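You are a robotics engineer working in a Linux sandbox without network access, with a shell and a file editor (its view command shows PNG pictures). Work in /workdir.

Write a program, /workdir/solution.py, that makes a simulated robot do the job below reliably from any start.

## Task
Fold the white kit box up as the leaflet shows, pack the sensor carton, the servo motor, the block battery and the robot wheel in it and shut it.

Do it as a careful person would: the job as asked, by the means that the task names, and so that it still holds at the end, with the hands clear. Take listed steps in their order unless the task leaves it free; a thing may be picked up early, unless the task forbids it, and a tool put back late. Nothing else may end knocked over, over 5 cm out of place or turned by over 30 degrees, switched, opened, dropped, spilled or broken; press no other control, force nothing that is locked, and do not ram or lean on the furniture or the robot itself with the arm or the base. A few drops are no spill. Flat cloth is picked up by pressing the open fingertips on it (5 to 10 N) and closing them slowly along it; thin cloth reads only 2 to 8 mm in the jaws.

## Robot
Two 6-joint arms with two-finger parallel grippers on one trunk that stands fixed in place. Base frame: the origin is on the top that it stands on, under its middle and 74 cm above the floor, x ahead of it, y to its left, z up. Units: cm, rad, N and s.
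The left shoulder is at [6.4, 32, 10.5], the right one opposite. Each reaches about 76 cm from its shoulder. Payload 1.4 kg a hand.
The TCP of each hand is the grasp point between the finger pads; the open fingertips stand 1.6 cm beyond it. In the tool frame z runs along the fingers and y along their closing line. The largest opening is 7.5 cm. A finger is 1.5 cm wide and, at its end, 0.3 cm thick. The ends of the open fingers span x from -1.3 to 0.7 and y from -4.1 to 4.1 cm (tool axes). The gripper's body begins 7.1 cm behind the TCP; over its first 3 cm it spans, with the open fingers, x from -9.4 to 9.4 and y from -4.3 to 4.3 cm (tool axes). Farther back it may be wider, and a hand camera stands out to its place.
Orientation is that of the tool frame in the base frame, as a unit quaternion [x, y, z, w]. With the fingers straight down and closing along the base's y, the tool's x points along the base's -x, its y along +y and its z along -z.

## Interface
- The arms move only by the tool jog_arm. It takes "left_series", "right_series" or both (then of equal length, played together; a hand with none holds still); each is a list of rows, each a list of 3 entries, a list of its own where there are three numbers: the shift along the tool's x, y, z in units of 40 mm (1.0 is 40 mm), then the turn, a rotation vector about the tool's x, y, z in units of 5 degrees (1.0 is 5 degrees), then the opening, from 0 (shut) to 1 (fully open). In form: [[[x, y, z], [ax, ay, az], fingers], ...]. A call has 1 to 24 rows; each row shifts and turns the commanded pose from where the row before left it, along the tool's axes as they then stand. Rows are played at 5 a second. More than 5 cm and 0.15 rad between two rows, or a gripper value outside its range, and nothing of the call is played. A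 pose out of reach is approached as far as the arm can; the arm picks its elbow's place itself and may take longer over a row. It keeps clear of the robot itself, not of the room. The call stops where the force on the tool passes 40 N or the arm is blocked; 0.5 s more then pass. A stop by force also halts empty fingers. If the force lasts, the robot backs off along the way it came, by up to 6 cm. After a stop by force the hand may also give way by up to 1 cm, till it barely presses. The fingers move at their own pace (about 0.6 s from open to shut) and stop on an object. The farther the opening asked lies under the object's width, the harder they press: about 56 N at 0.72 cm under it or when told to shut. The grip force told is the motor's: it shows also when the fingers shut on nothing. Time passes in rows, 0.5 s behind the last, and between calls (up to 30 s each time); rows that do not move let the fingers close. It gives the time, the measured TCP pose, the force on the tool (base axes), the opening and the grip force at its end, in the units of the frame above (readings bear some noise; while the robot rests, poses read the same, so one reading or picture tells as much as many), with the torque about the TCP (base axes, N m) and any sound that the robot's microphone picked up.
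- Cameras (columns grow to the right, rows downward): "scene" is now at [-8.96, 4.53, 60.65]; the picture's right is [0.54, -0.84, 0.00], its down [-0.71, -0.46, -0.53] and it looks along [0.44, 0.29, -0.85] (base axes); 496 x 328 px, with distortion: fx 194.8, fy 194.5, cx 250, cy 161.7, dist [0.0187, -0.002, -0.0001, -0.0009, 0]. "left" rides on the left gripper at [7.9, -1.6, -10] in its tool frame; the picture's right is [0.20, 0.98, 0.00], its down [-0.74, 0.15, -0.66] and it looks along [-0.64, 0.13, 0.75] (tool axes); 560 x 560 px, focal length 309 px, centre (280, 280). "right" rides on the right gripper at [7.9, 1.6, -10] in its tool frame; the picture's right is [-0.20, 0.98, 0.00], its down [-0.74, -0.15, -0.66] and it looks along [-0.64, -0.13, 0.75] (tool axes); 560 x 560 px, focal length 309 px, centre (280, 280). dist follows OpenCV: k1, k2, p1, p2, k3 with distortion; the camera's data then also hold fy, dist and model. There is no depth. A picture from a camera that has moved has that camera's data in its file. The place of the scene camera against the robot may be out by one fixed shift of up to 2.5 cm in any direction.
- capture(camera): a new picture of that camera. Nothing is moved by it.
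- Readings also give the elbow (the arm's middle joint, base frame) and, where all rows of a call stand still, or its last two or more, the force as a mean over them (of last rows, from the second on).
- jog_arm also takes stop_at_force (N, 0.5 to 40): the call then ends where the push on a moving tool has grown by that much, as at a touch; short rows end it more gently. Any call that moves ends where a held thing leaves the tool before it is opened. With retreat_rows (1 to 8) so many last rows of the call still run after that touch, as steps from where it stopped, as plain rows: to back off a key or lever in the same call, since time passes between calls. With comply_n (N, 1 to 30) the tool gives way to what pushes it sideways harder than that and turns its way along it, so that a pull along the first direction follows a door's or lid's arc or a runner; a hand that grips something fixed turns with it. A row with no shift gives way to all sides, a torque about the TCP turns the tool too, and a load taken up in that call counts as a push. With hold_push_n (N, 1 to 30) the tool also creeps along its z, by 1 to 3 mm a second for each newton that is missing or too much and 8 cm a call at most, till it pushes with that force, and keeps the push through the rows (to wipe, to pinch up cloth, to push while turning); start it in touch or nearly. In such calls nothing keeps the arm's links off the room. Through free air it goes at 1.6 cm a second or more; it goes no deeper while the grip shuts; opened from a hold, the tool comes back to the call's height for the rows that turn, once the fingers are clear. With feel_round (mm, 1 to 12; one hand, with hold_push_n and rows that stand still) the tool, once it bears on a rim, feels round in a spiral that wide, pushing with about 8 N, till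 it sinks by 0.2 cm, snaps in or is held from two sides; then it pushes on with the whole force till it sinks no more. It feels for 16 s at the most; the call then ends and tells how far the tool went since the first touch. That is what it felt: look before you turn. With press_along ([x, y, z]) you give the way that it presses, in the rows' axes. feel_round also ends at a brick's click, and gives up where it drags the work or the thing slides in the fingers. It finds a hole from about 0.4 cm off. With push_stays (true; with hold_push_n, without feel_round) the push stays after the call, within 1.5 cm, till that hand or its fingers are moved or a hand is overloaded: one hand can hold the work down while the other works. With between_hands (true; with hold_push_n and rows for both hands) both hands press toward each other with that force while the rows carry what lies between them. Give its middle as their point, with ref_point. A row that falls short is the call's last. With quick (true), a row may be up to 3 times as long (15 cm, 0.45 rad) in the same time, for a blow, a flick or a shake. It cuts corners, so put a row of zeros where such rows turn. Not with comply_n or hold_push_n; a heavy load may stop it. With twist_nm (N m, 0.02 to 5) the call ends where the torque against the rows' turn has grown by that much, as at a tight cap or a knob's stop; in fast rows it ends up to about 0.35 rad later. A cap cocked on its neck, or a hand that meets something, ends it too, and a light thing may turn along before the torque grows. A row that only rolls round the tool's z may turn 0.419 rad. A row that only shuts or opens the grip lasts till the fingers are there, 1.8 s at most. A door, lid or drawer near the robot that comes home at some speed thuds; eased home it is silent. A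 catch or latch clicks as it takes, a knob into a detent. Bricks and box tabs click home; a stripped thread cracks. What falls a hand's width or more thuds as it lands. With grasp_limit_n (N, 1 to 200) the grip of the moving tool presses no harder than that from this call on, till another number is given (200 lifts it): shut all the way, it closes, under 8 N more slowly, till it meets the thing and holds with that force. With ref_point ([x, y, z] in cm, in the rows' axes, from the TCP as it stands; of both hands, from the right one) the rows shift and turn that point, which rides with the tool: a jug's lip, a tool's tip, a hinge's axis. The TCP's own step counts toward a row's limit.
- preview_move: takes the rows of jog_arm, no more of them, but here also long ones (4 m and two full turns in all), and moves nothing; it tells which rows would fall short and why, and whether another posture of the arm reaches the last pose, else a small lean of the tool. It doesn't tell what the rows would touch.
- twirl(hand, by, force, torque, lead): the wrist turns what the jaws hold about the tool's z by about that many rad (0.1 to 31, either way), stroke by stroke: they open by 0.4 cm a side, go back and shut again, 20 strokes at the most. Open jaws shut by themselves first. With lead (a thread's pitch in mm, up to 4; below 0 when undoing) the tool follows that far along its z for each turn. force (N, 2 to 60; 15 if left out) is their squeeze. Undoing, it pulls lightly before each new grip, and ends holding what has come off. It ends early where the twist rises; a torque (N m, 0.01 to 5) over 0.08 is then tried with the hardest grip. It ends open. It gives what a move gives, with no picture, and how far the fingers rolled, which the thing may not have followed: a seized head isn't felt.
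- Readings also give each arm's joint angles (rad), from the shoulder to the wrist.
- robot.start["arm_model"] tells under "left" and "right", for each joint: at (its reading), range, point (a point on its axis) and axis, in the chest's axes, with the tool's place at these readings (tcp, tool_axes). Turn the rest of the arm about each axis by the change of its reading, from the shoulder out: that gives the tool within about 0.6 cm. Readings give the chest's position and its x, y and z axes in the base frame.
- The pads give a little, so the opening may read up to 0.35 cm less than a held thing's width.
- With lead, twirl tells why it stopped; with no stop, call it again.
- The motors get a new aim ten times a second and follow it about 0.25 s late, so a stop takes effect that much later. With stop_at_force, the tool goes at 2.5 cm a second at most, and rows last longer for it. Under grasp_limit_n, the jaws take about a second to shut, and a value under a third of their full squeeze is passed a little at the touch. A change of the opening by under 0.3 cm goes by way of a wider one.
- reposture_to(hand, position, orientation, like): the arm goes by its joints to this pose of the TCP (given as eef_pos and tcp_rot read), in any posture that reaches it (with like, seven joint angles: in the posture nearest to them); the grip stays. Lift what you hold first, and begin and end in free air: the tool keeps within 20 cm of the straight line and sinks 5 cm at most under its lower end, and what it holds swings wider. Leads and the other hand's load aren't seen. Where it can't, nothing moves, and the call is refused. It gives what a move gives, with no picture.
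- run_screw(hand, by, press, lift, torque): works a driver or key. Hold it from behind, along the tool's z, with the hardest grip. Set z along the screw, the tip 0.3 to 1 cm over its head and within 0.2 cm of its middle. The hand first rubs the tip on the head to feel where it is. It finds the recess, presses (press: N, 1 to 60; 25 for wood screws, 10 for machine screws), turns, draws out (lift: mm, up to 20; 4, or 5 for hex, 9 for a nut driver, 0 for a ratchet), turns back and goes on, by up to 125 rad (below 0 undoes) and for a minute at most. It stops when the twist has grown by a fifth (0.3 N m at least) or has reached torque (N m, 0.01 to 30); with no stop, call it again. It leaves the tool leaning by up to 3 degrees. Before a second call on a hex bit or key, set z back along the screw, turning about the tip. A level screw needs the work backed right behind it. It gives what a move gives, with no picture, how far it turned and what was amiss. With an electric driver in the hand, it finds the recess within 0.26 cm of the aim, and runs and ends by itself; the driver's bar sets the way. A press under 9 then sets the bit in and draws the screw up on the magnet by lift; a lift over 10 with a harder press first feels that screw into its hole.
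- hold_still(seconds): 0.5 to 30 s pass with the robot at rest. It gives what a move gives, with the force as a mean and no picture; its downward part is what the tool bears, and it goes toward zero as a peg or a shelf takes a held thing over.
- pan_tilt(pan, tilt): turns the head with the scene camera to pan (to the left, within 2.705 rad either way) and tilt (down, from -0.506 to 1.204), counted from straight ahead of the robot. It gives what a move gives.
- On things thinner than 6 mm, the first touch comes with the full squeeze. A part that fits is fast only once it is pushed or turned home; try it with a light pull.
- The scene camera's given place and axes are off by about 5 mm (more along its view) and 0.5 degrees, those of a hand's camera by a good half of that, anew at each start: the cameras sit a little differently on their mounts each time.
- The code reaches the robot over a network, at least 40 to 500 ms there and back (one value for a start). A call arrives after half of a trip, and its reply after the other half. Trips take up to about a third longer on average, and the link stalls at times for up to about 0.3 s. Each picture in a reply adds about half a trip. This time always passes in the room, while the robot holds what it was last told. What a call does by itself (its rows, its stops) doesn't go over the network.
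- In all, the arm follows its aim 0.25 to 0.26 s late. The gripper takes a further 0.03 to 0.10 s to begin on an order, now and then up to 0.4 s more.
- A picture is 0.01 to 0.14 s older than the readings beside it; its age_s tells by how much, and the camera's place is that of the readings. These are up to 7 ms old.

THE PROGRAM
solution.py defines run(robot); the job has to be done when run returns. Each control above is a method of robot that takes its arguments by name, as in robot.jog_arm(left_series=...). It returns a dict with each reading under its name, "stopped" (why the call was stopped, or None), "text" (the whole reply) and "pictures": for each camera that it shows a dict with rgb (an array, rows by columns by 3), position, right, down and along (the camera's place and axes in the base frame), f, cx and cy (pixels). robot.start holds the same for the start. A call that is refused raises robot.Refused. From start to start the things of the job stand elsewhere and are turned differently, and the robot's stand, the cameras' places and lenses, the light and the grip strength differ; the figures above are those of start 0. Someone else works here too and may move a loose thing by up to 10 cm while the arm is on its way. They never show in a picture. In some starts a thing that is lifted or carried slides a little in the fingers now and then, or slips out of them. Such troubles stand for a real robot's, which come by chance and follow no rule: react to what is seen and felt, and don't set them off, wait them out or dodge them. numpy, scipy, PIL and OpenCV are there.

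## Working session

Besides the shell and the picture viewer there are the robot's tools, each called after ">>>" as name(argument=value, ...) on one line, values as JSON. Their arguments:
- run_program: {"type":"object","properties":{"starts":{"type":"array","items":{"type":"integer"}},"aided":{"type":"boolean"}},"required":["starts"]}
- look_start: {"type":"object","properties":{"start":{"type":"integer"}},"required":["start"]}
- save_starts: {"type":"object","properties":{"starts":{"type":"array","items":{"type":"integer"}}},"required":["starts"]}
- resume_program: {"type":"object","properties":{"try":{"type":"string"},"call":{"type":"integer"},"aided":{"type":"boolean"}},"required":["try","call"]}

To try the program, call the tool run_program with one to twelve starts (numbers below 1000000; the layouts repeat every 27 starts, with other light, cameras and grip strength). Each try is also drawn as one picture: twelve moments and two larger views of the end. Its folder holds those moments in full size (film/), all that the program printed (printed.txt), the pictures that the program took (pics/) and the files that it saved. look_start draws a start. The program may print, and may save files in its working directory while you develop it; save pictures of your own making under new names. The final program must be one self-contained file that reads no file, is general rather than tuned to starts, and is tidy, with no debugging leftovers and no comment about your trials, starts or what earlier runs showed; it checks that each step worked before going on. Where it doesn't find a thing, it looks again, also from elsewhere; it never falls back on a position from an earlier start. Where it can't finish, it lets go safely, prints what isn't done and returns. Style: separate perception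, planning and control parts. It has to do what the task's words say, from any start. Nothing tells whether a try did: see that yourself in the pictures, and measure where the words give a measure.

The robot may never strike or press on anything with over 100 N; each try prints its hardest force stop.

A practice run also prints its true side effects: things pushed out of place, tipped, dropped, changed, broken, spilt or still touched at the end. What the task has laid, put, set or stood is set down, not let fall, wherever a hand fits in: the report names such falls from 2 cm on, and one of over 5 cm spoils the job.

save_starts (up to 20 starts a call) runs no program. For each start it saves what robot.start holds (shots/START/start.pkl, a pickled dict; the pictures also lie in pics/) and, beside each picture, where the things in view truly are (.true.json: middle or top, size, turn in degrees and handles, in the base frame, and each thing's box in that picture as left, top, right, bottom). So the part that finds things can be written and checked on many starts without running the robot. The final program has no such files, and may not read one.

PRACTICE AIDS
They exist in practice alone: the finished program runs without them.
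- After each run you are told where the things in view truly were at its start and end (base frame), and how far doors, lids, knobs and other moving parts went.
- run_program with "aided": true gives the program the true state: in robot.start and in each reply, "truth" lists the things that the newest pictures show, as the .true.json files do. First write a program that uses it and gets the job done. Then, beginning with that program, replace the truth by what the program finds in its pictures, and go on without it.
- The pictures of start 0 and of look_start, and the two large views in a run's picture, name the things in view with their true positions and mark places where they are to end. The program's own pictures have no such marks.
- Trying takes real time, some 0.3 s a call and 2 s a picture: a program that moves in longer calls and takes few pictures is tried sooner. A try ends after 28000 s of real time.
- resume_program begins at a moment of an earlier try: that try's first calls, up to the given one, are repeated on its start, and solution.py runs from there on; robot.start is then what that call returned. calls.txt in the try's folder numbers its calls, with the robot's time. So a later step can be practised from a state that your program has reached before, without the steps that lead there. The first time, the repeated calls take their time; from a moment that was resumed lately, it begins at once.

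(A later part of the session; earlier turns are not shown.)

```bash
cd /workdir; head -c 29000 src/c_shapes.py
```

```text
# ------------------------------------------------------------------------------------------------------
# The hands' paths for each fold, in the box frame. A path is a list of legs, each a list of stops: the
# first leg leads from a hover to just short of the card, the last one away from it.
# ------------------------------------------------------------------------------------------------------

CREASE = 1.7  # N cm that each cm of a crease resists with, once it is bent by ELASTIC degrees
ELASTIC = 14


def hanging(blades, lean=(0, 0, 0)):
    """Tool axes with the fingers down and their blades toward `blades`; the wrist then leans by `lean` degrees."""
    return from_rotvec(np.radians(skew(Z) @ lean)) @ frame(-Z, skew(Z) @ blades)


def leans(along, across, out):
    """Leans of the wrist along the direction `out` and across it."""
    return [a * out + b * np.cross(Z, out) for a in along for b in across]


def flank(axes, direction, opening, finger):
    """The line along a finger, or along both shut fingers, that leads in this direction.

    Gives its end at the tip, in the tool frame, and its slope toward the tip, in the box frame.
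    """
    points = []
    for z, back, thick in FINGER_SECTIONS[:2]:
        half = np.array([(FINGER_FRONT - back) / 2, thick / (1 + abs(finger)), 0])
        rim = half * (direction @ axes)
        middle = np.array([FINGER_FRONT - half[0], finger * (opening + thick) / 2, z])
        points.append(middle + half * rim / np.hypot(np.linalg.norm(rim), 0.1 * half[0]))
    slope = points[0] - points[1]
    return points[0], axes @ slope / slope[2]


def push_on(name, angles, rim, inward, bite, axes, force=0.0, gap=0.0, opening=0.0, finger=0):
    """A finger on the outside of a panel, `bite` past the place `rim` on its edge (as the blank lies flat)."""
    R, t = placement(name, angles)
    outside = -R[:, 2]
    point, slope = flank(axes, -outside, opening, finger)
    off_face = max(slope @ outside, 0)
    away = unit(outside - slope * off_face / (slope @ slope))
    depth = slope if off_face > 0 else R @ inward + R @ np.cross(inward, Z) * (slope @ R @ np.cross(inward, Z))
    place = R @ [*rim, 0] + t + bite * depth + gap * away
    place[2] = max(place[2], np.clip(0.36 * (R @ [*rim, 0] + t)[2], 0.25, 0.6))
    return Stop(place, axes, opening, point, -force * away)


def tip_on(name, angles, spot, axes, force=0.0, gap=0.0, opening=0.0, finger=0):
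    """A fingertip on the outside of a panel, at this spot (as the blank lies flat)."""
    R, t = placement(name, angles)
    return Stop(R @ [*spot, -gap] + t, axes, opening, flank(axes, R[:, 2], opening, finger)[0], force * R[:, 2])


def pinch_on(name, angles, spot, axes, opening=0.0):
    """The fingertips on both faces of a panel, at this spot (as the blank lies flat)."""
    R, t = placement(name, angles)
    return Stop(R @ [*spot, CARD / 2] + t, axes, opening)


def from_above(stop, height):
    return stop.but(place=stop.place * [1, 1, 0] + max(height, stop.place[2] + 1.5) * Z, force=np.zeros(3))


HOLD_SPOTS = {'bottom': ((-4, 0, 2, 4), (-5, 0, 5)), 'front wall': ((9,), (-4, 0, 4)), 'back wall': ((-9,), (-4, 0, 4)),
              'lid': ((-13.5, -17.5, -21), (-4.5, 0, 4.5))}


@functools.cache
def hold_options(name):
    """Where a hand can press the box down by this panel: places, tool axes, points of the tool, and costs.

    A flat panel is pressed with the fingertips, the top of a standing wall with the sloping backs of the fingers.
    """
    if name in WALLS:
        out, point = name[1] * Y, np.array([-1.2, 0, 0.95])
        spots = [(u, name[1] * HALF_WIDTH, WALL + CARD / 2) for u in (1.5, 3, 4.2)]
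        axes = [turn(Y, np.radians(sway)) @ hanging(turn(Z, np.radians(yaw)) @ out, lean * turn(Z, np.radians(yaw)) @ out)
                for lean in (32, 43) for sway in (-20, 0, 20) for yaw in (-40, -20, 0, 20, 40)]
        costs = [1.5 * abs(a[2, 1]) + 0.8 * abs(a[0, 2]) + abs(a[2, 2] + 0.73) for a in axes]
    elif name == 'wall top':
        spots, point = [(HALF_LENGTH - 0.55, v, WALL + 0.5) for v in (-6.2, -5, -3.5, 3.5, 5, 6.2)], np.array([-1.2, 0, 0.95])
        ways = [(level(yaw + half), sway) for half in (0, 180) for yaw in (-60, -45, -25, 0, 25, 45, 60) for sway in (-25, 0, 25)]
        axes = [turn(way, np.radians(sway)) @ hanging(way, (45 if way[0] < 0 else 39) * way) for way, sway in ways]
        costs = [abs(sway) / 60 + 1 - abs(way[0]) for way, sway in ways]
    else:
        spots, point = list(itertools.product(*HOLD_SPOTS[name], [CARD])), fingertip(0, 0)
        tilts = [0 * X] + [size * level(way) for size in (15, 30, 42) for way in range(0, 360, 30)]
        axes = [hanging(level(yaw), lean) for lean in tilts for yaw in range(0, 360, 45)]
        costs = [0.8 * (1 + a[2, 2]) for a in axes]
    return np.repeat(spots, len(axes), 0), np.tile(axes, (len(spots), 1, 1)), np.tile(point, (len(spots) * len(axes), 1)), np.tile(costs, len(spots))


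def hovers(places):
    """The shifts from places where the box is held down to the stops before them, the farthest first."""
    outward = np.sign(places[..., 1:2]) * Y
    if places[..., 2].max() < 1:
        return [0 * outward + 5.7 * Z, 0 * outward + 0.7 * Z]
    if abs(places[..., 1]).min() > HALF_WIDTH - 0.1:
        return [2.5 * outward + 4.5 * Z, 2.5 * outward + 1.1 * Z, 0 * outward + 0.9 * Z]
    return [4 * outward + 3.2 * Z, 0 * outward + 3.2 * Z, 0 * outward + Z]


def way_into(hold):
    """The stops from a hover to a hold."""
    light = hold.but(force=np.zeros(3))
    return [light.shifted(by) for by in hovers(hold.place)] + [light, hold]


class Task:
    """One piece of work on the box: the options for the working hand, each with a cost, and the path of each.

    `outcome` has the angles that hinges are expected to be left at, with their spreads.
    """

    hold_on, hold_force, options, backed, least_worth, touching, hands = (), 20, (), (), -0.6, BLADE_BALLS, HANDS
    hold_clears, slack, dwell, sequel, retry_cost, crosswise = tuple(PANELS), 0.0, 0, None, 0.1, False

    def __init__(self, angles, name):
        self.name, self.outcome = name, {}
        self.hinges = next((group for group in HINGE_GROUPS if name in group), ())
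        self.angles = self.still = dict(angles)
        self.states, self.near, self.facing = [self.angles], np.zeros(3), np.zeros(3)

    def legs(self, *option):
        raise NotImplementedError

    @property
    def after(self):
        return {**self.angles, **{name: angle for name, (angle, _) in self.outcome.items()}}

    def sweep(self):
        """The corners of the card that it raises."""
        moved = [list(PANELS)[i] for hinge in self.hinges for i in CARRIED[hinge]]
        corners = np.vstack([np.zeros(3)] + [panel.outline @ R[:, :2].T + t for panel, R, t, *_ in raised_panels(self.states + [self.after], moved)])
        return corners[corners[:, 2] > 2]

    def paths(self):
        return [(cost, option, [stop for leg in self.legs(*option) for stop in leg[:-1:3] + leg[-1:]]) for cost, option in self.options]


# Panels with a free edge: a place on the crease, the way out from it, and how far the edge lies.
LEAVES = {'inner wall': ((11.7, 0), X, 4.7), 'flap': ((-23.63, 0), -X, 3.85)}
LEAVES.update({('side', s): ((0, 8.15 * s), s * Y, 4.69) for s in (1, -1)})
LEAVES.update({('wing', s): ((-18.9, 7.72 * s), s * Y, 3.82) for s in (1, -1)})


def free_to_bend(angles, name):
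    """Whether no later fold stands in the way of bending a panel far over."""
    return all(angles[ear, name[1]] < 40 for ear in ('front ear', 'back ear')) if name in WALLS else angles['back wall'] + angles['lid'] < 9


class EdgeLift(Task):
    """One finger pins the card short of a crease while the other lifts the edge beyond it by friction.

    The squeeze that lifts is bounded by the friction of the pinning finger, which therefore presses hard.
    """

    FIRST_PRESS, PUSH, SPAN = 18, 5, 6.9
    EFFORTS = (25, 20, 0.012), (27, 22, 0.03), (26, 17, 0.012), (28, 25, 0.03)  # press, squeeze and dip of the outer finger, try after try
    press, squeeze, dip = EFFORTS[0]
    touching, least_worth, retry_cost = 0, 0, 0.3

    @staticmethod
    def due(angles, name, tries):
        if name == 'inner wall':
            return sum(angles[hinge] for hinge in FRONT_PARTS) < 11 and max(angles[ear] for ear in FRONT_EARS) < 40
        return angles[name] < 11 and free_to_bend(angles, name)

    def __init__(self, angles, name):
        super().__init__(angles, name)
        crease, self.out, self.length = LEAVES[name]
        self.hinges = ('wall top', name) if name == 'inner wall' else (name,)
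        self.start, self.end = max(sum(angles[hinge] for hinge in self.hinges), 0), 43 if name in WALLS else 53
        self.outcome = {hinge: (0.4 * self.end / len(self.hinges), 9) for hinge in self.hinges}
        self.inset = self.SPAN - self.length
        self.anchor = self.near = np.array([*crease, CARD]) - self.inset * self.out
        self.backed, self.still = [self.anchor + self.SPAN * self.out], {**angles, **{hinge: 0 for hinge in self.hinges}}
        free = 3.5 if name in WALLS or name == 'flap' else 1.6
        self.options = [(abs(sway) / 12 + abs(along) / 30, (finger, sway, along))
                        for finger in (1, -1) for sway in (0, -5, 5, -10, 10) for along in (0, -free, free)]

    def edge(self, angle):
        a = np.radians(angle)
        return np.array([self.inset + self.length * np.cos(a), self.length * np.sin(a)]) + CARD / 2 * np.array([np.sin(a), -1 - np.cos(a)])

    def legs(self, finger, sway, along):
        def stop(tilt, opening, press=0.0, share=0.0, shut=False):
            axes = turn(self.out, np.radians(sway)) @ frame(self.out * np.sin(tilt) - Z * np.cos(tilt), self.out * finger)
            between_tips = finger * opening * share * Y
            return Stop(self.anchor + along * np.cross(Z, self.out) + axes @ between_tips, axes, spans[-1] - 1.2 if shut else min(opening, FULL_OPENING),
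                        fingertip(-finger, opening) + between_tips, -press * Z - self.PUSH * shut * self.out)

        flat = np.arctan2(-CARD, self.edge(self.start)[0])
        bite = self.edge(self.start) @ [-np.sin(flat), np.cos(flat)]
        edges = [self.edge(angle) for angle in np.arange(self.start, self.end + 1, 3)]
        tilts = [np.arctan2(e[1], e[0]) - np.arcsin(bite / np.linalg.norm(e)) for e in edges]
        spans = [e @ [np.cos(tilt), np.sin(tilt)] for e, tilt in zip(edges, tilts)]
        ready, seated, free = stop(flat, FULL_OPENING), flat - self.dip, stop(tilts[-1], FULL_OPENING)
        pinned = stop(seated, FULL_OPENING, self.FIRST_PRESS, 0.15)
        gripping = [stop(seated, spans[0], press, 0.15, True) for press in np.linspace(self.FIRST_PRESS, self.press, 3)]
        braced = [pinned.but(force=pinned.force - push * self.out) for push in np.arange(1, self.PUSH + 0.1, 0.8)]
        return [[ready.shifted(6 * Z), ready.shifted(0.6 * Z)], through([ready.shifted(0.6 * Z), ready, pinned]) + braced, gripping[:1], gripping[1:],
                [stop(tilt, span, self.press, 0, True) for tilt, span in zip(tilts[1:], spans[1:])],
                [stop(tilts[-1], spans[-1] + more, press) for more, press in ((0.3, 20), (0.7, 15), (1.1, 9), (1.1, 4))] +
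                [free.shifted(0.3 * Z), free.shifted(4 * Z)]]


class Overbend(Task):
    """Takes a panel that is off the table far past upright, so that it springs back to about upright."""

    @staticmethod
    def due(angles, name, tries):
        upright = 70 if name in WALLS else (96 if name == 'flap' else 90) - 2 * max(tries - 2, 0)
        return angles[name] < upright and free_to_bend(angles, name)

    def __init__(self, angles, name):
        super().__init__(angles, name)
        self.end, rest, self.hold_on, self.dwell = (139, 83, ('bottom',), 22) if name in WALLS else (172, 102, ('lid',), 12)
        self.outcome = {name: (rest, 12), **{ear: (angles[ear], 5) for ear in FRONT_EARS + BACK_EARS if PANELS[ear].parent == name}}
        crease, self.out, self.length = LEAVES[name]
        self.width = np.ptp(PANELS[name].outline @ np.cross(self.out, Z)[:2])
        self.near, self.rim = np.array([*crease, 0]), crease + self.length * self.out[:2]
        self.states = [{**angles, name: angle} for angle in np.linspace(angles[name], self.end, 5)]
        scoop = np.interp(angles[name], (12, 45), (28, 15))
        self.options = [(abs(out - scoop) / 40 + abs(across) / 80 + (blades % 180 > 0) / 10, (blades, out, across))
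                        for blades in range(0, 181, 45) for out in (8, 18, 28) for across in (-30, -15, 0, 15, 30)]

    def legs(self, blades, out, across):
        def at(angle, **how):
            beside, lean = np.cross(self.out, Z), np.interp(angle, (50, 130), (out, min(out, 15)))
            axes = hanging(turn(Z, np.radians(blades)) @ beside, lean * self.out + across * beside)
            return push_on(self.name, {**self.angles, self.name: angle}, self.rim, -self.out, 1.25, axes, **how)

        start, torque = self.angles[self.name], CREASE * self.width
        levers = (15, 70, 100), (0.6 * self.length, self.length, self.length - 0.9)
        arc = [at(a, force=torque * min(1, 0.25 + (a - start) / max(start, ELASTIC + 0.6 * start)) / np.interp(a, *levers))
               for a in np.linspace(start, self.end, int((self.end - start) / 8) + 2)]
        back = [at(a, force=torque * share / self.length) for a, share in np.linspace((self.end, 0.7), (85, 0), 6)[1:]]
        touch, clear = at(start), at(70, gap=0.8)
        ready = touch.shifted(2.2 * self.out)
        return [[from_above(ready.shifted(self.out), 7), ready], between(ready, touch, 0.8), arc, back + [clear, from_above(clear, 7)]]


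class EarFold(Task):
    """A fingertip sweeps an ear round. It pushes low and leans off the card, so that the side hardly tilts."""

    hold_force, end = 14, 162

    @staticmethod
    def due(angles, name, tries):
        return angles[name] < (60 if tries else 68) and angles['front wall' if name in FRONT_EARS else 'back wall'] < 25

    def __init__(self, angles, name):
        super().__init__(angles, name)
        self.mirror, side = np.array([1 if name in FRONT_EARS else -1, name[1], 0]), ('side', name[1])
        self.outcome = {name: (84, 12), side: (angles[side], 6)}
        self.states = [{**angles, name: angle} for angle in np.linspace(angles[name], self.end, 6)]
        self.hold_on, self.near = ('bottom', 'back wall' if self.mirror[0] > 0 else 'front wall'), 3 * self.mirror
        self.facing = self.mirror * X
        self.options = [(np.linalg.norm(lean) / 50 + abs(blades) / 200, (blades, lean))
                        for blades in (0, 15, -15) for lean in leans((-10, 5, 20), (-15, 0, 15), X)]

    def legs(self, blades, lean):
        def at(angle, **how):
            angles, toward, leaning = {**self.angles, self.name: angle}, level(blades) * self.mirror, lean * self.mirror
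            outside = -placement(self.name, angles)[0][:, 2]
            overhang = np.degrees(np.arctan(flank(hanging(toward, leaning), -outside, 0, 0)[1] @ outside))
            leaning = leaning + max(0, overhang + np.interp(angle, (50, 90, 140), (6, -6, 2))) * unit(outside * [1, 1, 0])
            return tip_on(self.name, angles, (10.8, 8.85) * self.mirror[:2], hanging(toward, leaning), **how)

        start, rest = self.angles[self.name], max(self.end / 2, self.angles[self.name])
        arc = [at(a, force=a / 60) for a in np.linspace(start, self.end, int((self.end - start) / 9) + 2)]
        ready, clear = at(start, gap=1.3), at(rest - 10, gap=0.6)
        return [[from_above(ready, 7), ready], arc, [at(a) for a in np.linspace(self.end - 10, rest, 7)] + [clear, from_above(clear, 7)]]


class FrontRoll(Task):
    """Rolls front wall, wall top and inner wall up over the ears, and squeezes them into a double wall.

    Once the front wall stands, one finger pushes the inner wall over and down while the other comes to back the front wall.
    An inner wall that has been bent before is too limp to raise the front wall by; then the backing finger raises that.
    """

    hold_on, hold_force, least_worth, crosswise = ('bottom',), 22, -0.7, True
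    # The leading fingertip's u and z, the share of the lean that is left, the opening, and the push along u and z.
    OVER_AND_DOWN = ((5.6, 7.5, 1, 4.4, -4, -1.5), (4.8, 7.0, 1, 4.2, -3.5, -4), (4.2, 6.3, 1, 3.7, -2.7, -5.5), (3.8, 5.3, 1, 3.5, -2, -7),
                     (3.7, 4.2, 0.9, 3.8, -1.5, -8), (4.0, 3.1, 0.5, 3.2, -0.5, -7), (4.7, 2.2, 0.1, 2.2, 0, -3))

    @staticmethod
    def due(angles, name, tries):
        return angles['front wall'] < 75 or angles['wall top'] + angles['inner wall'] < 150

    def __init__(self, angles, name):
        super().__init__(angles, name)
        self.outcome = {'front wall': (90, 2), 'wall top': (82, 3), 'inner wall': (97, 3), **dict.fromkeys(WALLS + FRONT_EARS, (89, 2))}
        self.still, self.limp = {**angles, **dict.fromkeys(FRONT_PARTS, 0)}, angles['wall top'] + angles['inner wall'] > 50
        self.states, self.near = [self.raised(wall) for wall in np.linspace(angles['front wall'], 90, 5)], np.array([-4, 0, 0])
        self.options = [(abs(v) / 3 + (across / 35) ** 2 + cost, (blades, v, out, across)) for blades in (1, -1) for v in (-2, 0, 2)
                        for out, cost in (((40, 0), (33, 0.3)) if self.limp else ((28, 0), (20, 0.2))) for across in (-30, -15, 0, 15, 30)]

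    def sequel(self, hand, option):
        return FrontLatch(self.angles, hand, *option[:2], option[3])

    def raised(self, wall):
        give = min((wall - self.angles['front wall']) / 2, 8 * (not self.limp))
        return {**self.angles, 'front wall': wall, **{name: self.angles[name] + give for name in FRONT_PARTS[1:]}}

    def legs(self, blades, v, out, across):
        def axes(share):
            return hanging(blades * Y, share * out * X + across * Y)

        def at(wall, **how):
            if self.limp:
                rim = np.interp(self.angles['wall top'] + self.angles['inner wall'], (65, 100), (11.9, 10.9))
                return push_on('front wall', self.raised(wall), (rim, v), -X, 0.85, axes(1), opening=FULL_OPENING, finger=-finger, **how)
            return push_on('inner wall', self.raised(wall), (16.4, v), -X, np.interp(wall, (10, 50), (1.3, 2)), axes(1),
                           opening=np.interp(wall, (20, 60), (0, 4.4)), finger=finger, **how)

        finger, start, end = -int(np.sign(axes(1)[0, 1])), self.angles['front wall'], 90 if self.limp else 84
        up = [at(wall, force=np.interp(wall - start, (0, 8, 70), (1.5, 4, 3)) + self.limp * (wall - start) / 10)
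              for wall in np.linspace(start, end, int(abs(end - start) / 5) + 2)]
        over = [Stop((u, v, z), axes(share), opening, fingertip(finger, opening), (along, 0, down))
                for u, z, share, opening, along, down in self.OVER_AND_DOWN if self.limp or u < max(up[-1].place[0], 4.75)]
        if self.limp:
            up += [up[-1].but(opening=opening, point=up[-1].point + finger * (FULL_OPENING - opening) / 2 * Y) for opening in np.linspace(7, 3.8, 9)]
            over = [stop.but(force=stop.force - 5 * X) for stop in over[3:]]
        ready = at(start, gap=2.2)
        return [[from_above(ready, 7 + 2 * self.limp), ready], [at(start, gap=1.1)] + up + through(up[-1:] + over, 0.6),
                [FrontLatch.pinch(blades, v, across)] * 3]


class FrontLatch(Task):
    """One hand keeps the double wall together while the other presses its top down, till the tabs catch."""

    hold_on, hold_force, hold_clears = ('wall top',), 26, WALLS + BACK_EARS

    def __init__(self, angles, hand, blades, v, across):
        super().__init__({**angles, **dict.fromkeys(FRONT_PARTS, 90)}, 'wall top')
        self.still, self.near, self.hands, self.key = {}, HALF_LENGTH * X, (hand,), (hand, blades, v)
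        self.options = [(abs(lean - across) / 80, (blades, v, lean)) for lean in (-40, -30, -15, 0, 15, 30, 40)]

    @staticmethod
    def pinch(blades, v, across):
        return Stop([HALF_LENGTH - 0.36, v, 2.2], hanging(blades * Y, across * Y), 0.0)

    def legs(self, *option):
        return [[self.pinch(*option)]]


class LidLift(Task):
    """Takes a standing wing between the fingers and lifts the lid by it, so far that it stays off the table.

    Where the hand turns less than the lid does, the wing pivots between the pads.
    """

    hold_on, hold_force = ('bottom',), 22
    options = [((first - last) / 70, (s, first, last)) for s in (1, -1) for first in (-40, -25, -10, 5) for last in {first, -40, -55} if last <= first]

    @staticmethod
    def due(angles, name, tries):
        return angles['back wall'] < 11

    def __init__(self, angles, name):
        super().__init__(angles, name)
        self.near, self.outcome = np.array([-3, 0, 0]), {'back wall': (20, 8), 'lid': (1, 5)}
        self.states = [{**angles, 'back wall': wall, 'lid': lid} for wall, lid in np.linspace((angles['back wall'], angles['lid']), (48, 7), 11)]

    def legs(self, s, first, last):
        stops, bend = [], {('wing', s): np.clip(self.angles['wing', s], 90, 105)}
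        for angles, lean in zip(self.states, np.radians(np.linspace(first, last, len(self.states)))):
            wing = placement(('wing', s), {**angles, **bend})[0]
            axes = frame(wing @ [-np.sin(lean), -s * np.cos(lean), 0], -s * wing[:, 2])
            lift = placement('lid', angles)[0][:, 2] * min(len(stops), 2.5)
            stops.append(pinch_on(('wing', s), {**angles, **bend}, (-18.5, 9.2 * s), axes).but(force=lift))
        ready, rest = stops[0].but(opening=3.0), stops[4].but(force=np.zeros(3))
        free = rest.but(opening=3.0)
        return [[from_above(ready, 7), ready], stops[:1] * 2, stops, stops[-2:4:-1] + [rest, free, free, free.backed(5)]]


class LidSwing(Task):
    """A finger behind the lid brings the back wall upright and swings the lid on, till both have turned by `end`.

    It pushes upward as much as it can: a level push would bend the lid's crease before that of the back wall.
    """

    HELD_TILL, BITES = 143, ((20, 85, 105, 125, 143, 180), (2.2, 5, 5, 2.4, 3, 2.5))
    hold_on, dwell, crosswise = ('bottom',), 6, True
    options = [(abs(v) / 10 + abs(across) / 60 + abs(out - 42) / 50 + (blades % 180 > 0) / 5, (blades, v, out, across))
               for blades in range(0, 181, 45) for v in (-4, 0, 4) for out in (30, 42) for across in (-35, -18, 0, 18, 35)]

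    @staticmethod
    def due(angles, name, tries):
        return angles['back wall'] < 33

    def __init__(self, angles, name, end=106):
        super().__init__(angles, name)
        self.outcome = {'back wall': (45, 10), 'lid': (3, 8)}
        self.start, self.end, self.near = angles['back wall'] + angles['lid'], end, np.array([-2, 0, 0])
        self.states = [self.swung(total) for total in np.linspace(self.start, min(end, self.HELD_TILL), 8)]
        self.still = self.angles if self.start < 60 else {**angles, 'back wall': 0, 'lid': 0}

    def swung(self, total):
        wall = min(total - self.angles['lid'] - min((total - self.start) / 2, 8), 90)
        return {**self.angles, 'back wall': wall, 'lid': total - wall}

    def at(self, total, option, **how):
        blades, v, out, across = option
        axes = hanging(turn(Z, np.radians(blades)) @ Y, -np.interp(total, (70, 130), (out, 20)) * X + across * Y)
        return push_on('lid', self.swung(total), (-23.63, v), X, np.interp(total, *self.BITES), axes, **how)

    def arc(self, start, end, option, **how):
        return [self.at(total, option, **how) for total in np.linspace(start, end, int(abs(end - start) / 4) + 2)]

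    def approach(self, option):
        ready = self.at(self.start, option, gap=1.3)
        clear = ready.backed(np.interp(self.start, (50, 90), (4, 1)))
        return [from_above(clear, 7), clear, ready]

    def legs(self, *option):
        clear = self.at(45, option, gap=1.5)
        return [self.approach(option), self.arc(self.start, self.end, option, force=2),
                self.arc(self.end, 45, option)[1::2] + [clear, clear.backed(5)]]


class LidShut(LidSwing):
    """Swings the lid home. The holding hand has to make way for the wings; from then on the push is plumb, so that the box does not skid."""

    hold_clears, least_worth = LID_PARTS, -0.9

    @staticmethod
    def due(angles, name, tries):
        return angles['back wall'] + angles['lid'] < 174

    def __init__(self, angles, name):
        super().__init__(angles, name, 180)
        self.outcome, self.alone_from = {'back wall': (90, 3), 'lid': (88, 8)}, max(self.start, self.HELD_TILL)
        self.hold_on = WALLS if self.start < self.HELD_TILL else ()

    def at(self, total, option, **how):
        stop, plumb = super().at(total, option, **how), np.interp(total, (120, 138), (0, 1))
        return stop.but(force=(1 - plumb) * stop.force - plumb * 1.5 * np.linalg.norm(stop.force) * Z)

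    def legs(self, *option):
        shut = self.at(180, option, force=7)
        return [self.approach(option), self.arc(self.start, self.alone_from, option, force=2.2),
                self.arc(self.alone_from, 178, option, force=2.2)[1:], [self.at(180, option, force=4.5), shut, shut],
                [self.at(180, option), from_above(shut, 9)]]


class Slide(Task):
    """Takes a wall between the fingers and slides the box through these poses, given in its own present frame."""

    def __init__(self, angles, poses, walls=(*WALLS, 'front wall')):
        super().__init__(angles, 'box')
        self.poses, self.still = poses, {}
        walls = [name for name in walls if angles[name] > 60]
        self.options = [(abs(lean) / 40 + 1.2 * (name == 'front wall'), (name, blades, lean))
                        for name in walls for blades in (1, -1) for lean in (-30, -15, 0, 15, 30)]

    def legs(self, name, blades, lean):
        along, middle = (Y, (HALF_LENGTH - 0.35) * X) if name == 'front wall' else (X, name[1] * (HALF_WIDTH + 0.1) * Y)
        grip = Stop(middle + 2.4 * Z - blades * along, hanging(blades * along, lean * along), 0.0)
        lift = -0.1 if name == 'front wall' else 0.2  # a pull on the front wall would draw its tabs
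        way = [grip.seen_from(np.array([u, v, lift]), turn(Z, yaw)) for u, v, yaw in self.poses]
        ready, down = grip.but(opening=4.0), way[-1].shifted(-max(lift, 0) * Z)
        free = down.but(opening=3.5)
        return [[from_above(ready, 7), ready], [grip, grip], through([grip] + way, 1.5, 0.08) + [down], [free, free, from_above(free, 7)]]


class Square(Slide):
    """Sets a side upright by shutting the fingers on it."""

    @staticmethod
    def due(angles, name, tries):
        return abs(angles[name] - 90) > (13 + 2 * tries if tries else 5) and angles['front wall'] < 65

    def __init__(self, angles, name):
        super().__init__({**angles, name: 90}, np.zeros((1, 3)), [name])
        self.name, self.outcome = name, {name: (87, 4)}


class Part:
    """A part to pack, as last seen: the middle of its underside and its axes, length first, in the base frame."""

    def __init__(self, name, place, yaw):
        self.name, self.place, self.axes = name, np.array(place, float), turn(Z, yaw)
        self.size, self.slot = (np.array(values) for values in PARTS[name])
        self.round = self.size[0] == self.size[1]

    def seen_at(self, place, yaw):
        """The same part at a new place, and by how much it has turned; a half turn makes no difference."""
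        before = np.arctan2(self.axes[1, 0], self.axes[0, 0])
        turned = 0 if self.round else (yaw - before + np.pi / 2) % np.pi - np.pi / 2
        return Part(self.name, place, before + turned), abs(turned)

    def packed(self, origin, heading):
        """Whether it lies in the box, clear of where the wings and the flap go."""
        rim = self.place + 2.4 * np.array([level(a) for a in range(0, 360, 30)]) if self.round else self.corners()
        u, v, _ = ((rim - origin) @ heading).T
        return -6.6 < u.min() and u.max() < 5.2 and abs(v).max() < 7.3

    def across(self, yaw):
        return self.size[0] if yaw % 180 else self.size[1]

    def narrowest(self, yaw):
        """The least that the fingers may span on it: they can miss the servo's thin flange."""
        return self.across(yaw) - 1.45 * (self.name == 'servo motor' and yaw % 180 > 0)

    def grip(self, yaw, lean):
        """The stop that takes it, in its own frame, with the fingers still open."""
        return Stop(0.45 * Z, hanging(level(yaw), lean * level(yaw)), min(self.across(yaw) + 2.4, FULL_OPENING))

    def corners(self):
        return self.place + block(self.size) @ self.axes.T


class Pack(Task):
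    """Sets a part down at its place in the box, with its length across the box."""

    HEIGHT, touching, least_worth, slack = 7.6, 0, -0.6, 0.6

    def __init__(self, angles, part, hand, grips):
       
```

```bash
cd /workdir; tail -c +29001 src/c_shapes.py; cat src/c_zplanner.py src/d_control.py
```

```text
 super().__init__(angles, part.name)
        self.part, self.hands = part, (hand,)
        turns = range(0, 360, 30) if part.round else (90, 270)
        self.options = [(cost + 0.3 * abs(level(yaw + by)[1]), (yaw, lean, by)) for cost, (yaw, lean) in grips for by in turns]

    def legs(self, yaw, lean, by):
        grip = self.part.grip(yaw, lean)
        free = grip.seen_from(np.array([*self.part.slot, CARD]), turn(Z, np.radians(by))).but(opening=self.part.across(yaw) + 0.7)
        down = free.but(opening=self.part.narrowest(yaw) - 1.4)
        return [[from_above(down, self.HEIGHT), down.shifted(1.2 * Z)], through([down.shifted(1.2 * Z), down, down.but(force=-3 * Z)], 0.4),
                [down, free, free, free, from_above(free, self.HEIGHT)]]


# The folds before packing, stage by stage. The panels of one stage may be taken in any order.
STAGES = ((WALLS, (EdgeLift, Overbend)), (('inner wall',), (EdgeLift,)), (FRONT_EARS + BACK_EARS, (EarFold,)), (WALLS, (Square,)),
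          (('front wall',), (FrontRoll,)), (LID_EDGES, (EdgeLift, Overbend)), (('back wall',), (LidLift, LidSwing)))


LAST_STAGE = ('lid',), (LidShut,)


def agenda(angles, stages, first, tries):
    """The tasks that are left of these stages, beginning with the panel `first`."""
    for names, kinds in stages:
        for name, kind in itertools.product(sorted(names, key=lambda name: name != first), kinds):
            if kind.due(angles, name, tries[kinds, name]):
                task = kind(angles, name)
                angles = task.after
                yield task


class Planner:
    """Chooses the hand and the way to do a fold, and where the other hand holds the box down meanwhile."""

    ENOUGH, LEAST, MOST_LAG = 1.5, 0.3, 12.0

    def __init__(self, estimate, room):
        self.estimate, self.room, self.rng = estimate, room, np.random.default_rng(0)
        self.lenience = 0.0
        self.forgive()

    def forgive(self):
        self.misgivings, self.bad_holds = collections.Counter(), []

    def distrust(self, task, hand, option, amount):
        """Makes a way that has not worked less likely to be chosen again."""
        self.misgivings[type(task), task.name, hand, str(option)] += amount

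    def reach(self, hand, tcp, axes, force):
        """For tool poses in the box frame: the joints' true angles, their aims under the load, and their margin."""
        heading = self.estimate.heading
        tcp, axes = self.estimate.origin + tcp @ heading.T, heading @ axes
        (q, margin), read = inverse(hand, tcp, axes), self.estimate.joints_for(hand, tcp, axes)
        points, joint_axes, _, _ = arm_chain(hand, q)
        torques = np.stack([(np.cross(a, tcp - c) * (force @ heading.T)).sum(-1) for c, a in zip(points, joint_axes)], -1)
        give = torques / 100 / JOINT_STIFFNESS
        slack = np.min([read - JOINT_MIN, JOINT_MAX - read, read + give - JOINT_MIN, JOINT_MAX - read - give], (0, -1))
        lag = np.linalg.norm(forward(hand, q + give)[0] - tcp, axis=-1)
        return np.stack([q, read + give]), np.min([10 * margin + 0.5, 10 * slack, self.MOST_LAG - lag], 0)

    def space(self, hand, q, opening, panels, skip):
        """The room that the arm has at these angles and aims, and the balls that it then fills."""
        centres, radii = arm_balls(hand, q, opening)
        return np.min([self.room.fixed_clearance(centres[0, :, BLADE_BALLS:], radii[BLADE_BALLS:]),
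                       body_clearance(hand, centres, radii).min(0),
                       self.room.box_clearance(centres[0, :, skip:], radii[skip:], panels)], 0), centres, radii

    def ways(self, task):
        """The ways in which a hand can follow one of a task's paths, best first: worth, hand, option, balls."""
        paths = task.paths
        if not paths:
            return []
        stops, ends = [stop for *_, path in paths for stop in path], np.cumsum([len(path) for *_, path in paths])
        tcp, axes, opening, force = (np.array([getattr(stop, key) for stop in stops]) for key in ('tcp', 'axes', 'opening', 'force'))
        panels, found = raised_panels([task.still]), []
        for hand in task.hands:
            q, margin = self.reach(hand, tcp, axes, force)
            for (cost, option, _), a, b in zip(paths, np.r_[0, ends], ends):
                if margin[a:b].min() > self.LEAST:
                    gaps, centres, radii = self.space(hand, q[:, a:b], opening[a:b], panels, task.touching)
                    safety = min(margin[a:b].min(), gaps.min() + task.slack, self.ENOUGH)
                    balls = np.vstack(centres[:, ::2]), radii
                    if safety > self.LEAST and (task.hold_on or mutual_clearance(balls, PARKED_BALLS[OTHER[hand]]).min() > ARMS_APART):
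                        found.append((safety - cost - self.misgivings[type(task), task.name, hand, str(option)], hand, option, balls))
        return sorted(found, key=lambda way: -way[0])

    def holds(self, hand, task):
        """All ways for a hand to hold the box down for a task, best first: worth, places, axes, points and balls."""
        places, axes, points, cost = (np.concatenate(parts) for parts in zip(*map(hold_options, task.hold_on)))
        tcp = places - np.einsum('nij,nj->ni', axes, points)
        q, margin = self.reach(hand, tcp, axes, -task.hold_force * Z)
        for by in hovers(places)[:-1]:
            hover, room = self.reach(hand, tcp + by, axes, 0 * Z)
            margin = np.minimum(margin, room)
            if places[0, 2] > 1:
                margin = np.minimum(margin, body_clearance(hand, *arm_balls(hand, hover[0], 0.0)))
        ok = np.flatnonzero((margin > self.LEAST) & (self.room.table_margin(self.estimate.origin + places @ self.estimate.heading.T) > 2.5))
        gaps, centres, radii = self.space(hand, q[:, ok], 0.0, raised_panels(task.states, task.hold_clears), 0)
        safety = np.min([margin[ok], gaps, centres[0, :, TIP_BALLS:BLADE_BALLS, 2].min(1) - 0.7], 0)
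        cost = cost + np.maximum(q[0, :, 0] - 1.7, 0) + sum(np.linalg.norm(places - place, axis=1) < 2.5 for arm, place in self.bad_holds if arm == hand)
        worth = np.minimum(safety, self.ENOUGH) - cost[ok] - 0.03 * np.linalg.norm(places[ok] - task.near, axis=1)
        order = [i for i in np.argsort(-worth) if safety[i] > self.LEAST]
        balls = np.concatenate(centres[:, order, BLADE_BALLS:-1], 1), np.tile(radii[BLADE_BALLS:-1], 2)
        return worth[order], places[ok][order], axes[ok][order], points[ok][order], balls

    def with_holder(self, ways, task):
        """The best of these ways together with a place for the other hand."""
        best, holds = (-np.inf, None), {}
        for worth, hand, option, (centres, radii) in ways:
            if OTHER[hand] not in holds:
                holds[OTHER[hand]] = self.holds(OTHER[hand], task)
            value, places, axes, points, (held, sizes) = holds[OTHER[hand]]
            swept = centres[:, BLADE_BALLS:-1].reshape(-1, 3), np.tile(radii[BLADE_BALLS:-1], len(centres))
            hopeful = np.flatnonzero(worth + value > best[0] + 0.05)
            thick, heavy = swept[1] > 3, sizes > 3
            coarse = mutual_clearance((held[hopeful][:, heavy], sizes[heavy]), (swept[0][thick][::3], swept[1][thick][::3]))
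            for chunk in np.array_split(hopeful[coarse > ARMS_APART], max(1, (coarse > ARMS_APART).sum() // 30)):
                if not len(chunk) or worth + value[chunk[0]] < best[0] + 0.05:
                    break
                gap = mutual_clearance((held[chunk], sizes), swept) - ARMS_APART
                total = np.where(gap > 0, worth + value[chunk] + np.minimum(gap / 1.5 - self.ENOUGH, 0), -np.inf)
                i = chunk[total.argmax()]
                if total.max() > best[0]:
                    best = total.max(), (hand, option, Stop(places[i], axes[i], 0.0, points[i], -task.hold_force * Z))
        return best

    def choose(self, task):
        """The worth of the best way to do a task, and that way: hand, option and the other hand's hold."""
        if any(self.room.table_margin(self.estimate.origin + self.estimate.heading @ point) < 1.5 for point in task.backed):
            return -np.inf, None
        cramped = max(0.5 - self.room.card_room(self.estimate.origin + task.sweep @ self.estimate.heading.T)[1].min(initial=9), 0)
        ways = [(worth - 1.5 * cramped, *way) for worth, *way in self.ways(task)]
        if task.sequel:
            sequels = [task.sequel(*way[1:3]) for way in ways]
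            worths = {key: self.choose(sequel)[0] for key, sequel in {sequel.key: sequel for sequel in sequels}.items()}
            ways = sorted(((way[0] + min(worths[sequel.key] - 2, 0) / 2, *way[1:]) for way, sequel in zip(ways, sequels)
                           if np.isfinite(worths[sequel.key])), key=lambda way: -way[0])
        if task.hold_on:
            return self.with_holder(ways, task)
        return (ways[0][0], (*ways[0][1:3], None)) if ways else (-np.inf, None)

    def grips(self, hand, part, others):
        """The ways in which a hand can take a part up from among others, each with a cost."""
        found, solids, panels = [], [Solid(other.corners()) for other in others], raised_panels([self.estimate.angles])
        for option in itertools.product(range(0, 360, 30 if part.round else 90), (0, -15, 15, -30, 30)):
            grip = part.grip(*option).seen_from(part.place, part.axes)
            q = self.estimate.joints_for(hand, grip.tcp + np.outer((0, 3, Pack.HEIGHT), Z), np.array([grip.axes] * 3))
            centres, radii = arm_balls(hand, q, grip.opening)
            reach = 10 * min(inverse(hand, grip.tcp + Pack.HEIGHT * Z, grip.axes)[1], np.minimum(q - JOINT_MIN, JOINT_MAX - q).min())
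            room = min(self.room.fixed_clearance(centres[:, BLADE_BALLS:], radii[BLADE_BALLS:]).min(), body_clearance(hand, centres, radii).min(),
                       self.room.box_clearance(centres, radii, panels).min(),
                       mutual_clearance((centres, radii), PARKED_BALLS[OTHER[hand]]).min() - ARMS_APART)
            gap = min([(solid.distance(centres) - radii).min() for solid in solids] + [1])
            if min(reach, room) > self.LEAST:
                found.append((abs(option[1]) / 40 + max(1 - reach, 0) + 1.5 * max(0.5 - gap, 0), option))
        return found

    def outlooks(self, hand, focus, distances, other, count=3000):
        """Random free postures in which a hand's camera has this point in view above the fingers."""
        rng = np.random.default_rng(self.rng.integers(1 << 30))
        R = turn(Z, rng.uniform(0, 2 * np.pi, count)) @ turn(Y, rng.uniform(0, 1, count) + np.pi) @ turn(Z, rng.uniform(0, 2 * np.pi, count))
        ray = unit(np.c_[rng.uniform(-0.45, 0.45, count), rng.uniform(-0.55, -0.3, count), np.ones(count)]) @ CAMERA_AXES[hand].T
        p = focus - np.einsum('nij,nj->ni', R, CAMERA_PLACE[hand] + rng.uniform(*distances, (count, 1)) * ray)
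        q = self.estimate.joints_for(hand, p, R)
        steep = np.einsum('nj,nj->n', R[:, 2], ray) < -0.65
        ok = np.flatnonzero((inverse(hand, p, R)[1] > 0.05) & (np.minimum(q - JOINT_MIN, JOINT_MAX - q).min(1) > 0.1) & steep)
        ok = ok[self.room.clearance(hand, q[ok], 4.0, other, raised_panels([self.estimate.angles])) > 2.5]
        return q[ok], p[ok], R[ok]

    def calibration_postures(self, hand, other, count=5):
        """Low postures with the box in view that tell the most about an arm's errors."""
        estimate = self.estimate
        q = self.rng.uniform([-1.4, -0.6, 0.9, -0.3, 0.6, -1.9], [1.5, 1.0, 2.5, 1.45, 2.5, 1.9], (120000, 6))
        p, R = forward(hand, q)
        eyes = p + R @ CAMERA_PLACE[hand]
        x, y, z = np.einsum('nij,ni->jn', R @ CAMERA_AXES[hand], estimate.origin - eyes)
        in_view = (abs(x) < 0.3 * z) & (abs(y + 0.4 * z) < 0.2 * z) & (np.linalg.norm(estimate.origin - eyes, axis=1) < 32)
        ok = np.flatnonzero(in_view & (abs(p[:, 2] - 10) < 4) & (R[:, 2, 2] < -0.6) & (abs(p[:, 0] - 23) < 15))[:400]
        ok = ok[self.room.clearance(hand, q[ok], FULL_OPENING, other, []) > 2.9][:150]
        observations = [estimate.observation(hand, q[i], eyes[i]) for i in ok]
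        at_tips = np.vstack([np.zeros(39)] + [estimate.observation(hand, q[i], p[i])[:3] for i in ok])
        P, noise, chosen = estimate.covariance, 2 * np.diag(estimate.PICTURE_SPREAD ** 2), []
        for _ in range(min(count, len(ok))):
            after = [P - P @ H.T @ np.linalg.solve(H @ P @ H.T + noise, H @ P) for H in observations]
            best = np.argmin(np.tensordot(after, at_tips.T @ at_tips))
            P = after[best]
            chosen.append(q[ok[best]])
        return sorted(chosen, key=lambda q: q[5])

    def overlook(self, hand, place, now, other, elsewhere=False):
        """A posture from which the hand's camera looks steeply down on this place, or None."""
        q, p, R = self.outlooks(hand, place, (23, 30), other)
        steepness = unit(p + R @ CAMERA_PLACE[hand] - place)[:, 2]
        effort = np.linalg.norm(q - now, axis=1)
        return q[(effort / 10 - 3 * steepness + 3 * elsewhere * (effort < 0.8)).argmin()] if len(q) else None

    def viewpoint(self, hand, hinges, now, other, elsewhere=False):
        """A posture, not far from the present one, from which the box and these hinges show well."""
        placed, estimate = fold(self.estimate.angles), self.estimate
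        focus = np.mean([PANELS[name].outline.mean(0) @ placed[name][0][:, :2].T + placed[name][1] for name in hinges] or [-3 * X], 0)
        q, p, R = self.outlooks(hand, estimate.origin + estimate.heading @ (0.75 * focus), (22, 30), other)
        effort = np.linalg.norm((q - now) * [1.5, 1.5, 1.2, 1, 1, 0.5], axis=1)
        costs = {}
        for i in np.argsort(effort + 9 * elsewhere * (effort < 0.7))[:320 if elsewhere else 120:4]:
            view = View.planned(hand, p[i], R[i])
            hide_own_hand(view, p[i], R[i], 0.0)
            hide_robot(view, [other])
            doubt, points = estimate.doubt_after(view, hand, q[i], hinges)
            costs[i] = doubt + 300 / (points + 1) + effort[i] / 4
        return q[min(costs, key=costs.get)] if costs else None

    def worth_at(self, tasks, pose=None):
        """How well each of these tasks goes with the box where it is, or at this pose, up to the first that does not go."""
        estimate = copy.copy(self.estimate)
        estimate.x = np.r_[estimate.x[:36], estimate.x[36:] if pose is None else pose]
        planner, worths = copy.copy(self), []
        planner.estimate, planner.room = estimate, copy.copy(self.room)
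        planner.room.estimate = estimate
        if pose is not None:
            planner.forgive()
        for task in tasks:
            worth = planner.choose(task)[0] - self.ENOUGH * bool(task.hold_on)
            if worth < task.least_worth - self.lenience:
                break
            worths.append(worth)
        return worths


class Moves:
    """The poses on the table to which the box can be slid from where it is, and the ways there."""

    AXES = np.arange(12, 39, 2), np.arange(-34, 35, 2), np.radians(np.arange(0, 360, 10))
    SWEET_SPOT = np.array([26, 0])

    def __init__(self, estimate, room):
        self.room, self.now, self.poses = room, estimate.x[36:].copy(), np.stack(np.meshgrid(*self.AXES, indexing='ij'), -1).reshape(-1, 3)
        placed = fold(estimate.angles)
        rim = np.vstack([np.linspace(panel.outline, np.roll(panel.outline, 1, 0), 4)[1:].reshape(-1, 2) @ placed[name][0][:, :2].T + placed[name][1]
                         for name, panel in PANELS.items()])
        rim = rim[np.unique((rim / [2, 2, 6]).round(), axis=0, return_index=True)[1]]
        things, feet = (gaps.min(-1) for gaps in room.card_room(self.placed(rim)))
        self.footing = room.table_margin(self.placed(PANELS['bottom'].outline @ np.eye(2, 3))).min(-1)
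        self.free = (things > 1.5) & (feet > -3) & (self.footing > 1)
        toll = 1 + 15 * np.maximum(2 - things, 0) + np.maximum(1 - feet, 0) + 2 * np.maximum(-1 - self.footing, 0)
        reach = self.reach(Slide(estimate.angles, np.zeros((1, 3))))
        toll += np.maximum(np.hypot(self.poses[:, 0] - 24, self.poses[:, 1] / 2.2) - 9, 0) / 3 + 8 * np.clip(1 - reach, 0, 2)
        self.free &= reach > 0.8
        index = np.arange(len(self.poses)).reshape([len(axis) for axis in self.AXES])
        links = []
        for step in itertools.product((-1, 0, 1), repeat=3):
            a, b = index.ravel(), np.roll(index, step, (0, 1, 2)).ravel()
            length = self.apart(self.poses[a], self.poses[b])
            links.append(np.c_[length * (toll[a] + toll[b]) / 2, a, b][length < 5])
        cost, a, b = np.vstack(links).T
        self.cost, self.before = dijkstra(coo_matrix((cost, (a.astype(int), b.astype(int)))), return_predecessors=True,
                                          indices=self.apart(self.poses, self.now).argmin())

    @staticmethod
    def apart(a, b):
        return np.hypot(np.linalg.norm((a - b)[..., :2], axis=-1), 24 * np.sin((a - b)[..., 2] / 2))

    def placed(self, points):
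        return points @ np.swapaxes(turn(Z, self.poses[:, 2]), 1, 2) + (self.poses * [1, 1, 0])[:, None]

    def reach(self, slide):
        """How well the better hand can grip a wall at each pose."""
        margins = [np.zeros(len(self.poses))]
        for hand, (_, option) in itertools.product(HANDS, slide.options[::2]):
            grip = slide.legs(*option)[1][0]
            tcp, axes = self.placed(grip.tcp[None])[:, 0], turn(Z, self.poses[:, 2]) @ grip.axes
            nearest_corner = np.linalg.norm((tcp[:, None] + np.array([(-9, 0, -8), (9, 0, -11)]) @ np.swapaxes(axes, 1, 2) - shoulder(hand))[..., :2], axis=2).min(1)
            margins.append(np.minimum(10 * inverse(hand, tcp, axes)[1], nearest_corner - 12))
        return np.max(margins, 0)

    def promising(self, tasks):
        """Well spread poses, those first that bring the work between the arms at the least effort."""
        work = self.placed(np.mean([task.near for task in tasks], 0)[None])[:, 0, :2]
        facing = turn(Z, self.poses[:, 2]) @ np.mean([task.facing for task in tasks], 0)
        cost = np.linalg.norm((work - self.SWEET_SPOT) / [4, 8], axis=1) - 2 * facing[:, 0] + self.cost / 60
        cost -= 2 * tasks[0].crosswise * np.minimum(abs(np.sin(self.poses[:, 2])), 0.85)
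        backed = [point for task in tasks for point in task.backed]
        cost[~self.free | (self.room.table_margin(self.placed(np.array([0 * X] + backed))).min(1) < 2.5)] = np.inf
        while np.isfinite(cost.min()):
            best = cost.argmin()
            yield best
            distance = self.apart(self.poses, self.poses[best])
            cost += np.where(distance < 3, np.inf, 1.5 * np.exp(-(distance / 7) ** 2))

    def way_to(self, goal):
        """The poses on the way to a goal, in the box's present frame."""
        nodes = [goal]
        while self.before[nodes[-1]] >= 0:
            nodes.append(self.before[nodes[-1]])
        way = np.vstack([self.now, self.poses[nodes[-2::-1] or [goal]]]) - self.now
        way[:, 2] = np.unwrap(way[:, 2])
        way[1:-1] = (way[:-2] + way[1:-1] + way[2:]) / 3
        return way[1:] @ turn(Z, self.now[2])


# ======================================================================================================
# Control
# ======================================================================================================

class Blocked(Exception):
    pass


class Arms:
    """Drives both arms to true poses, making up for the give and the friction of their joints."""

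    def __init__(self, robot, estimate):
        self.robot, self.estimate, self.reading, self.clicks = robot, estimate, robot.start, 0
        self.aim, self.carrying = {hand: self.joints(hand) for hand in HANDS}, {}
        self.goal, self.trail = dict(self.aim), {hand: [q] for hand, q in self.aim.items()}
        self.lead = {hand: np.zeros(6) for hand in HANDS}
        self.opening = {hand: min(self.width(hand), FULL_OPENING) for hand in HANDS}

    def read_pose(self, hand):
        return np.array(self.reading[hand + '_eef_pos']), Rotation.from_quat(self.reading[hand + '_tcp_rot']).as_matrix()

    def joints(self, hand):
        return inverse(hand, *self.read_pose(hand))[0]

    def width(self, hand):
        return float(self.reading[hand + '_gripper_width'])

    def pose(self, hand):
        return self.estimate.true_pose(hand, self.joints(hand))

    def push(self, hand, at):
        """The force that the hand exerts at a place, give or take the joints' friction."""
        J = jacobian(hand, self.joints(hand), at)[:3] / 100
        weights = 1 / (JOINT_LAG * JOINT_STIFFNESS)
        torques = (self.aim[hand] - self.joints(hand)) * JOINT_STIFFNESS
        return np.linalg.lstsq(J.T * weights[:, None], torques * weights, rcond=None)[0]

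    def lag_and_give(self, hand, stop):
        """How far the hand is short of a stop, and how far the stop's force deflects it."""
        (p, R), J = self.pose(hand), jacobian(hand, self.joints(hand), stop.place)[:3]
        return stop.place - p - R @ stop.point, J @ (J.T @ stop.force / 100 / JOINT_STIFFNESS)

    def aims_for(self, hand, stops):
        aims = []
        for stop in stops:
            q = within_limits(hand, self.estimate.joints_for(hand, stop.tcp, stop.axes))
            self.lead[hand] = np.clip(self.lead[hand] + 3 * (q - self.goal[hand]), -JOINT_LAG, JOINT_LAG)
            self.goal[hand] = q
            self.trail[hand].append(q)
            load = jacobian(hand, q, stop.place)[:3].T @ stop.force / 100
            aims.append((q + self.lead[hand] + load / JOINT_STIFFNESS, stop.opening))
        return aims

    def follow(self, paths, grip_limit=None):
        """Plays a path of stops, five a second, for one hand or for both together."""
        self.play({hand: self.aims_for(hand, stops) for hand, stops in paths.items()}, grip_limit)

    def travel(self, hand, waypoints, opening):
        """Goes through free air by way of these joint angles."""
        self.lead[hand] = np.clip(3 * (waypoints[-1] - ([self.goal[hand]] + waypoints)[-2]), -JOINT_LAG, JOINT_LAG)
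        self.goal[hand], self.trail[hand] = waypoints[-1], [self.goal[hand], *waypoints]
        self.play({hand: [(q, opening) for q in waypoints[:-1] + [waypoints[-1] + self.lead[hand]]]})

    def retrace(self, hand):
        """Goes back along the way that the arm has come since it was last in free air."""
        trail = self.trail[hand]
        way = trail[np.linalg.norm(np.array(trail) - self.joints(hand), axis=1).argmin()::-1]
        self.travel(hand, way[:-2] + way[-2:][:1], self.opening[hand])

    def settle(self, hand, tolerance=0.12):
        """Works off what the joints' friction has left between the hand and its last stop."""
        for _ in range(3):
            error = self.goal[hand] - self.joints(hand)
            each = jacobian(hand, self.goal[hand], forward(hand, self.goal[hand])[0])[:3] * error
            if np.linalg.norm(each.sum(1)) < tolerance:
                return
            pulling = self.aim[hand] - self.joints(hand)
            lead = np.where(pulling * error > 0, np.clip(pulling, -1.5 * JOINT_LAG, 1.5 * JOINT_LAG), 0)
            lead = np.sign(error) * np.maximum(abs(lead), JOINT_LAG)
            self.lead[hand] = np.where(np.linalg.norm(each, axis=0) > tolerance / 3, lead, self.aim[hand] - self.goal[hand])
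            self.play({hand: [(self.goal[hand] + self.lead[hand], self.opening[hand])]})

    def rows_for(self, hand, aims):
        poses = [forward(hand, q) for q in [self.aim[hand]] + [q for q, _ in aims]]
        return [[((b - a) @ R / 4).tolist(), (to_rotvec(R.T @ S) / np.radians(5)).tolist(), float(np.clip(opening / FULL_OPENING, 0, 1))]
                for (a, R), (b, S), (_, opening) in zip(poses, poses[1:], aims)]

    def play(self, aims, grip_limit=None):
        count = max(map(len, aims.values()))
        last, fine = dict(self.aim), {hand: [] for hand in aims}
        for i in range(count):
            step = {hand: path[min(i, len(path) - 1)] for hand, path in aims.items()}
            step = {hand: (within_limits(hand, q), opening) for hand, (q, opening) in step.items()}
            n = max(rows_needed(hand, last[hand], q) for hand, (q, _) in step.items())
            for hand, (q, opening) in step.items():
                fine[hand] += [(last[hand] + (q - last[hand]) * (k + 1) / n, opening) for k in range(n)]
                last[hand] = q
        for i in range(0, max(map(len, fine.values())), 24):
            part = {hand: path[i:i + 24] for hand, path in fine.items()}
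            options = {hand + '_series': self.rows_for(hand, path) for hand, path in part.items()}
            if grip_limit is not None:
                options['grasp_limit_n'] = grip_limit
            try:
                self.reading = self.robot.jog_arm(**options)
            except self.robot.Refused as refusal:
                self.goal.update({hand: self.joints(hand) for hand in part})
                raise Blocked(str(refusal)) from refusal
            self.clicks += str(self.reading.get('heard')).count('click')
            stopped, short = self.reading['stopped'], re.search(r'out of reach.*?row (\d+).*?short by ([\d.]+) cm and ([\d.]+) rad', self.reading['text'])
            for hand, path in part.items():
                self.aim[hand], self.opening[hand] = self.got_to(hand, path, *map(float, short.groups())) if short else path[-1]
            held = {hand: [(self.aim[hand], self.opening[hand])] for hand in HANDS}
            if stopped:
                self.aim = {hand: self.joints(hand) for hand in HANDS}
            slipped = re.search(r'row (\d+).*left the tool', stopped or '')
            if slipped and not self.carrying:
                return self.play({**held, **{hand: path[i + int(slipped[1]) - 1:] for hand, path in fine.items()}})
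            if slipped:
                self.carrying.clear()
            if stopped or short:
                self.goal.update({hand: self.joints(hand) for hand in (HANDS if stopped else part)})
                raise Blocked(stopped or 'the arm does not reach there')

    def got_to(self, hand, path, row, distance, angle):
        """The aim and the opening that are left when a call ends at a row that falls short by so much."""
        before, (q, opening) = ([self.aim[hand]] + [q for q, _ in path])[int(row) - 1], path[int(row) - 1]
        (a, R), (b, S) = forward(hand, before), forward(hand, q)
        missing = (distance + 15 * angle) / (np.linalg.norm(b - a) + 15 * np.linalg.norm(to_rotvec(R.T @ S)) + 1e-6)
        return q + min(missing, 1) * (before - q), opening

    def wait(self, seconds):
        self.reading = self.robot.hold_still(seconds=seconds)
        self.clicks += str(self.reading.get('heard')).count('click')


def rows_needed(hand, a, b):
    for n in itertools.count(1):
        p, R = forward(hand, np.linspace(a, b, n + 1))
        cosines = (np.einsum('nij,nij->n', R[1:], R[:-1]) - 1) / 2
        if np.linalg.norm(np.diff(p, axis=0), axis=1).max() < 4.5 and cosines.min() > np.cos(0.145):
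            return n
```

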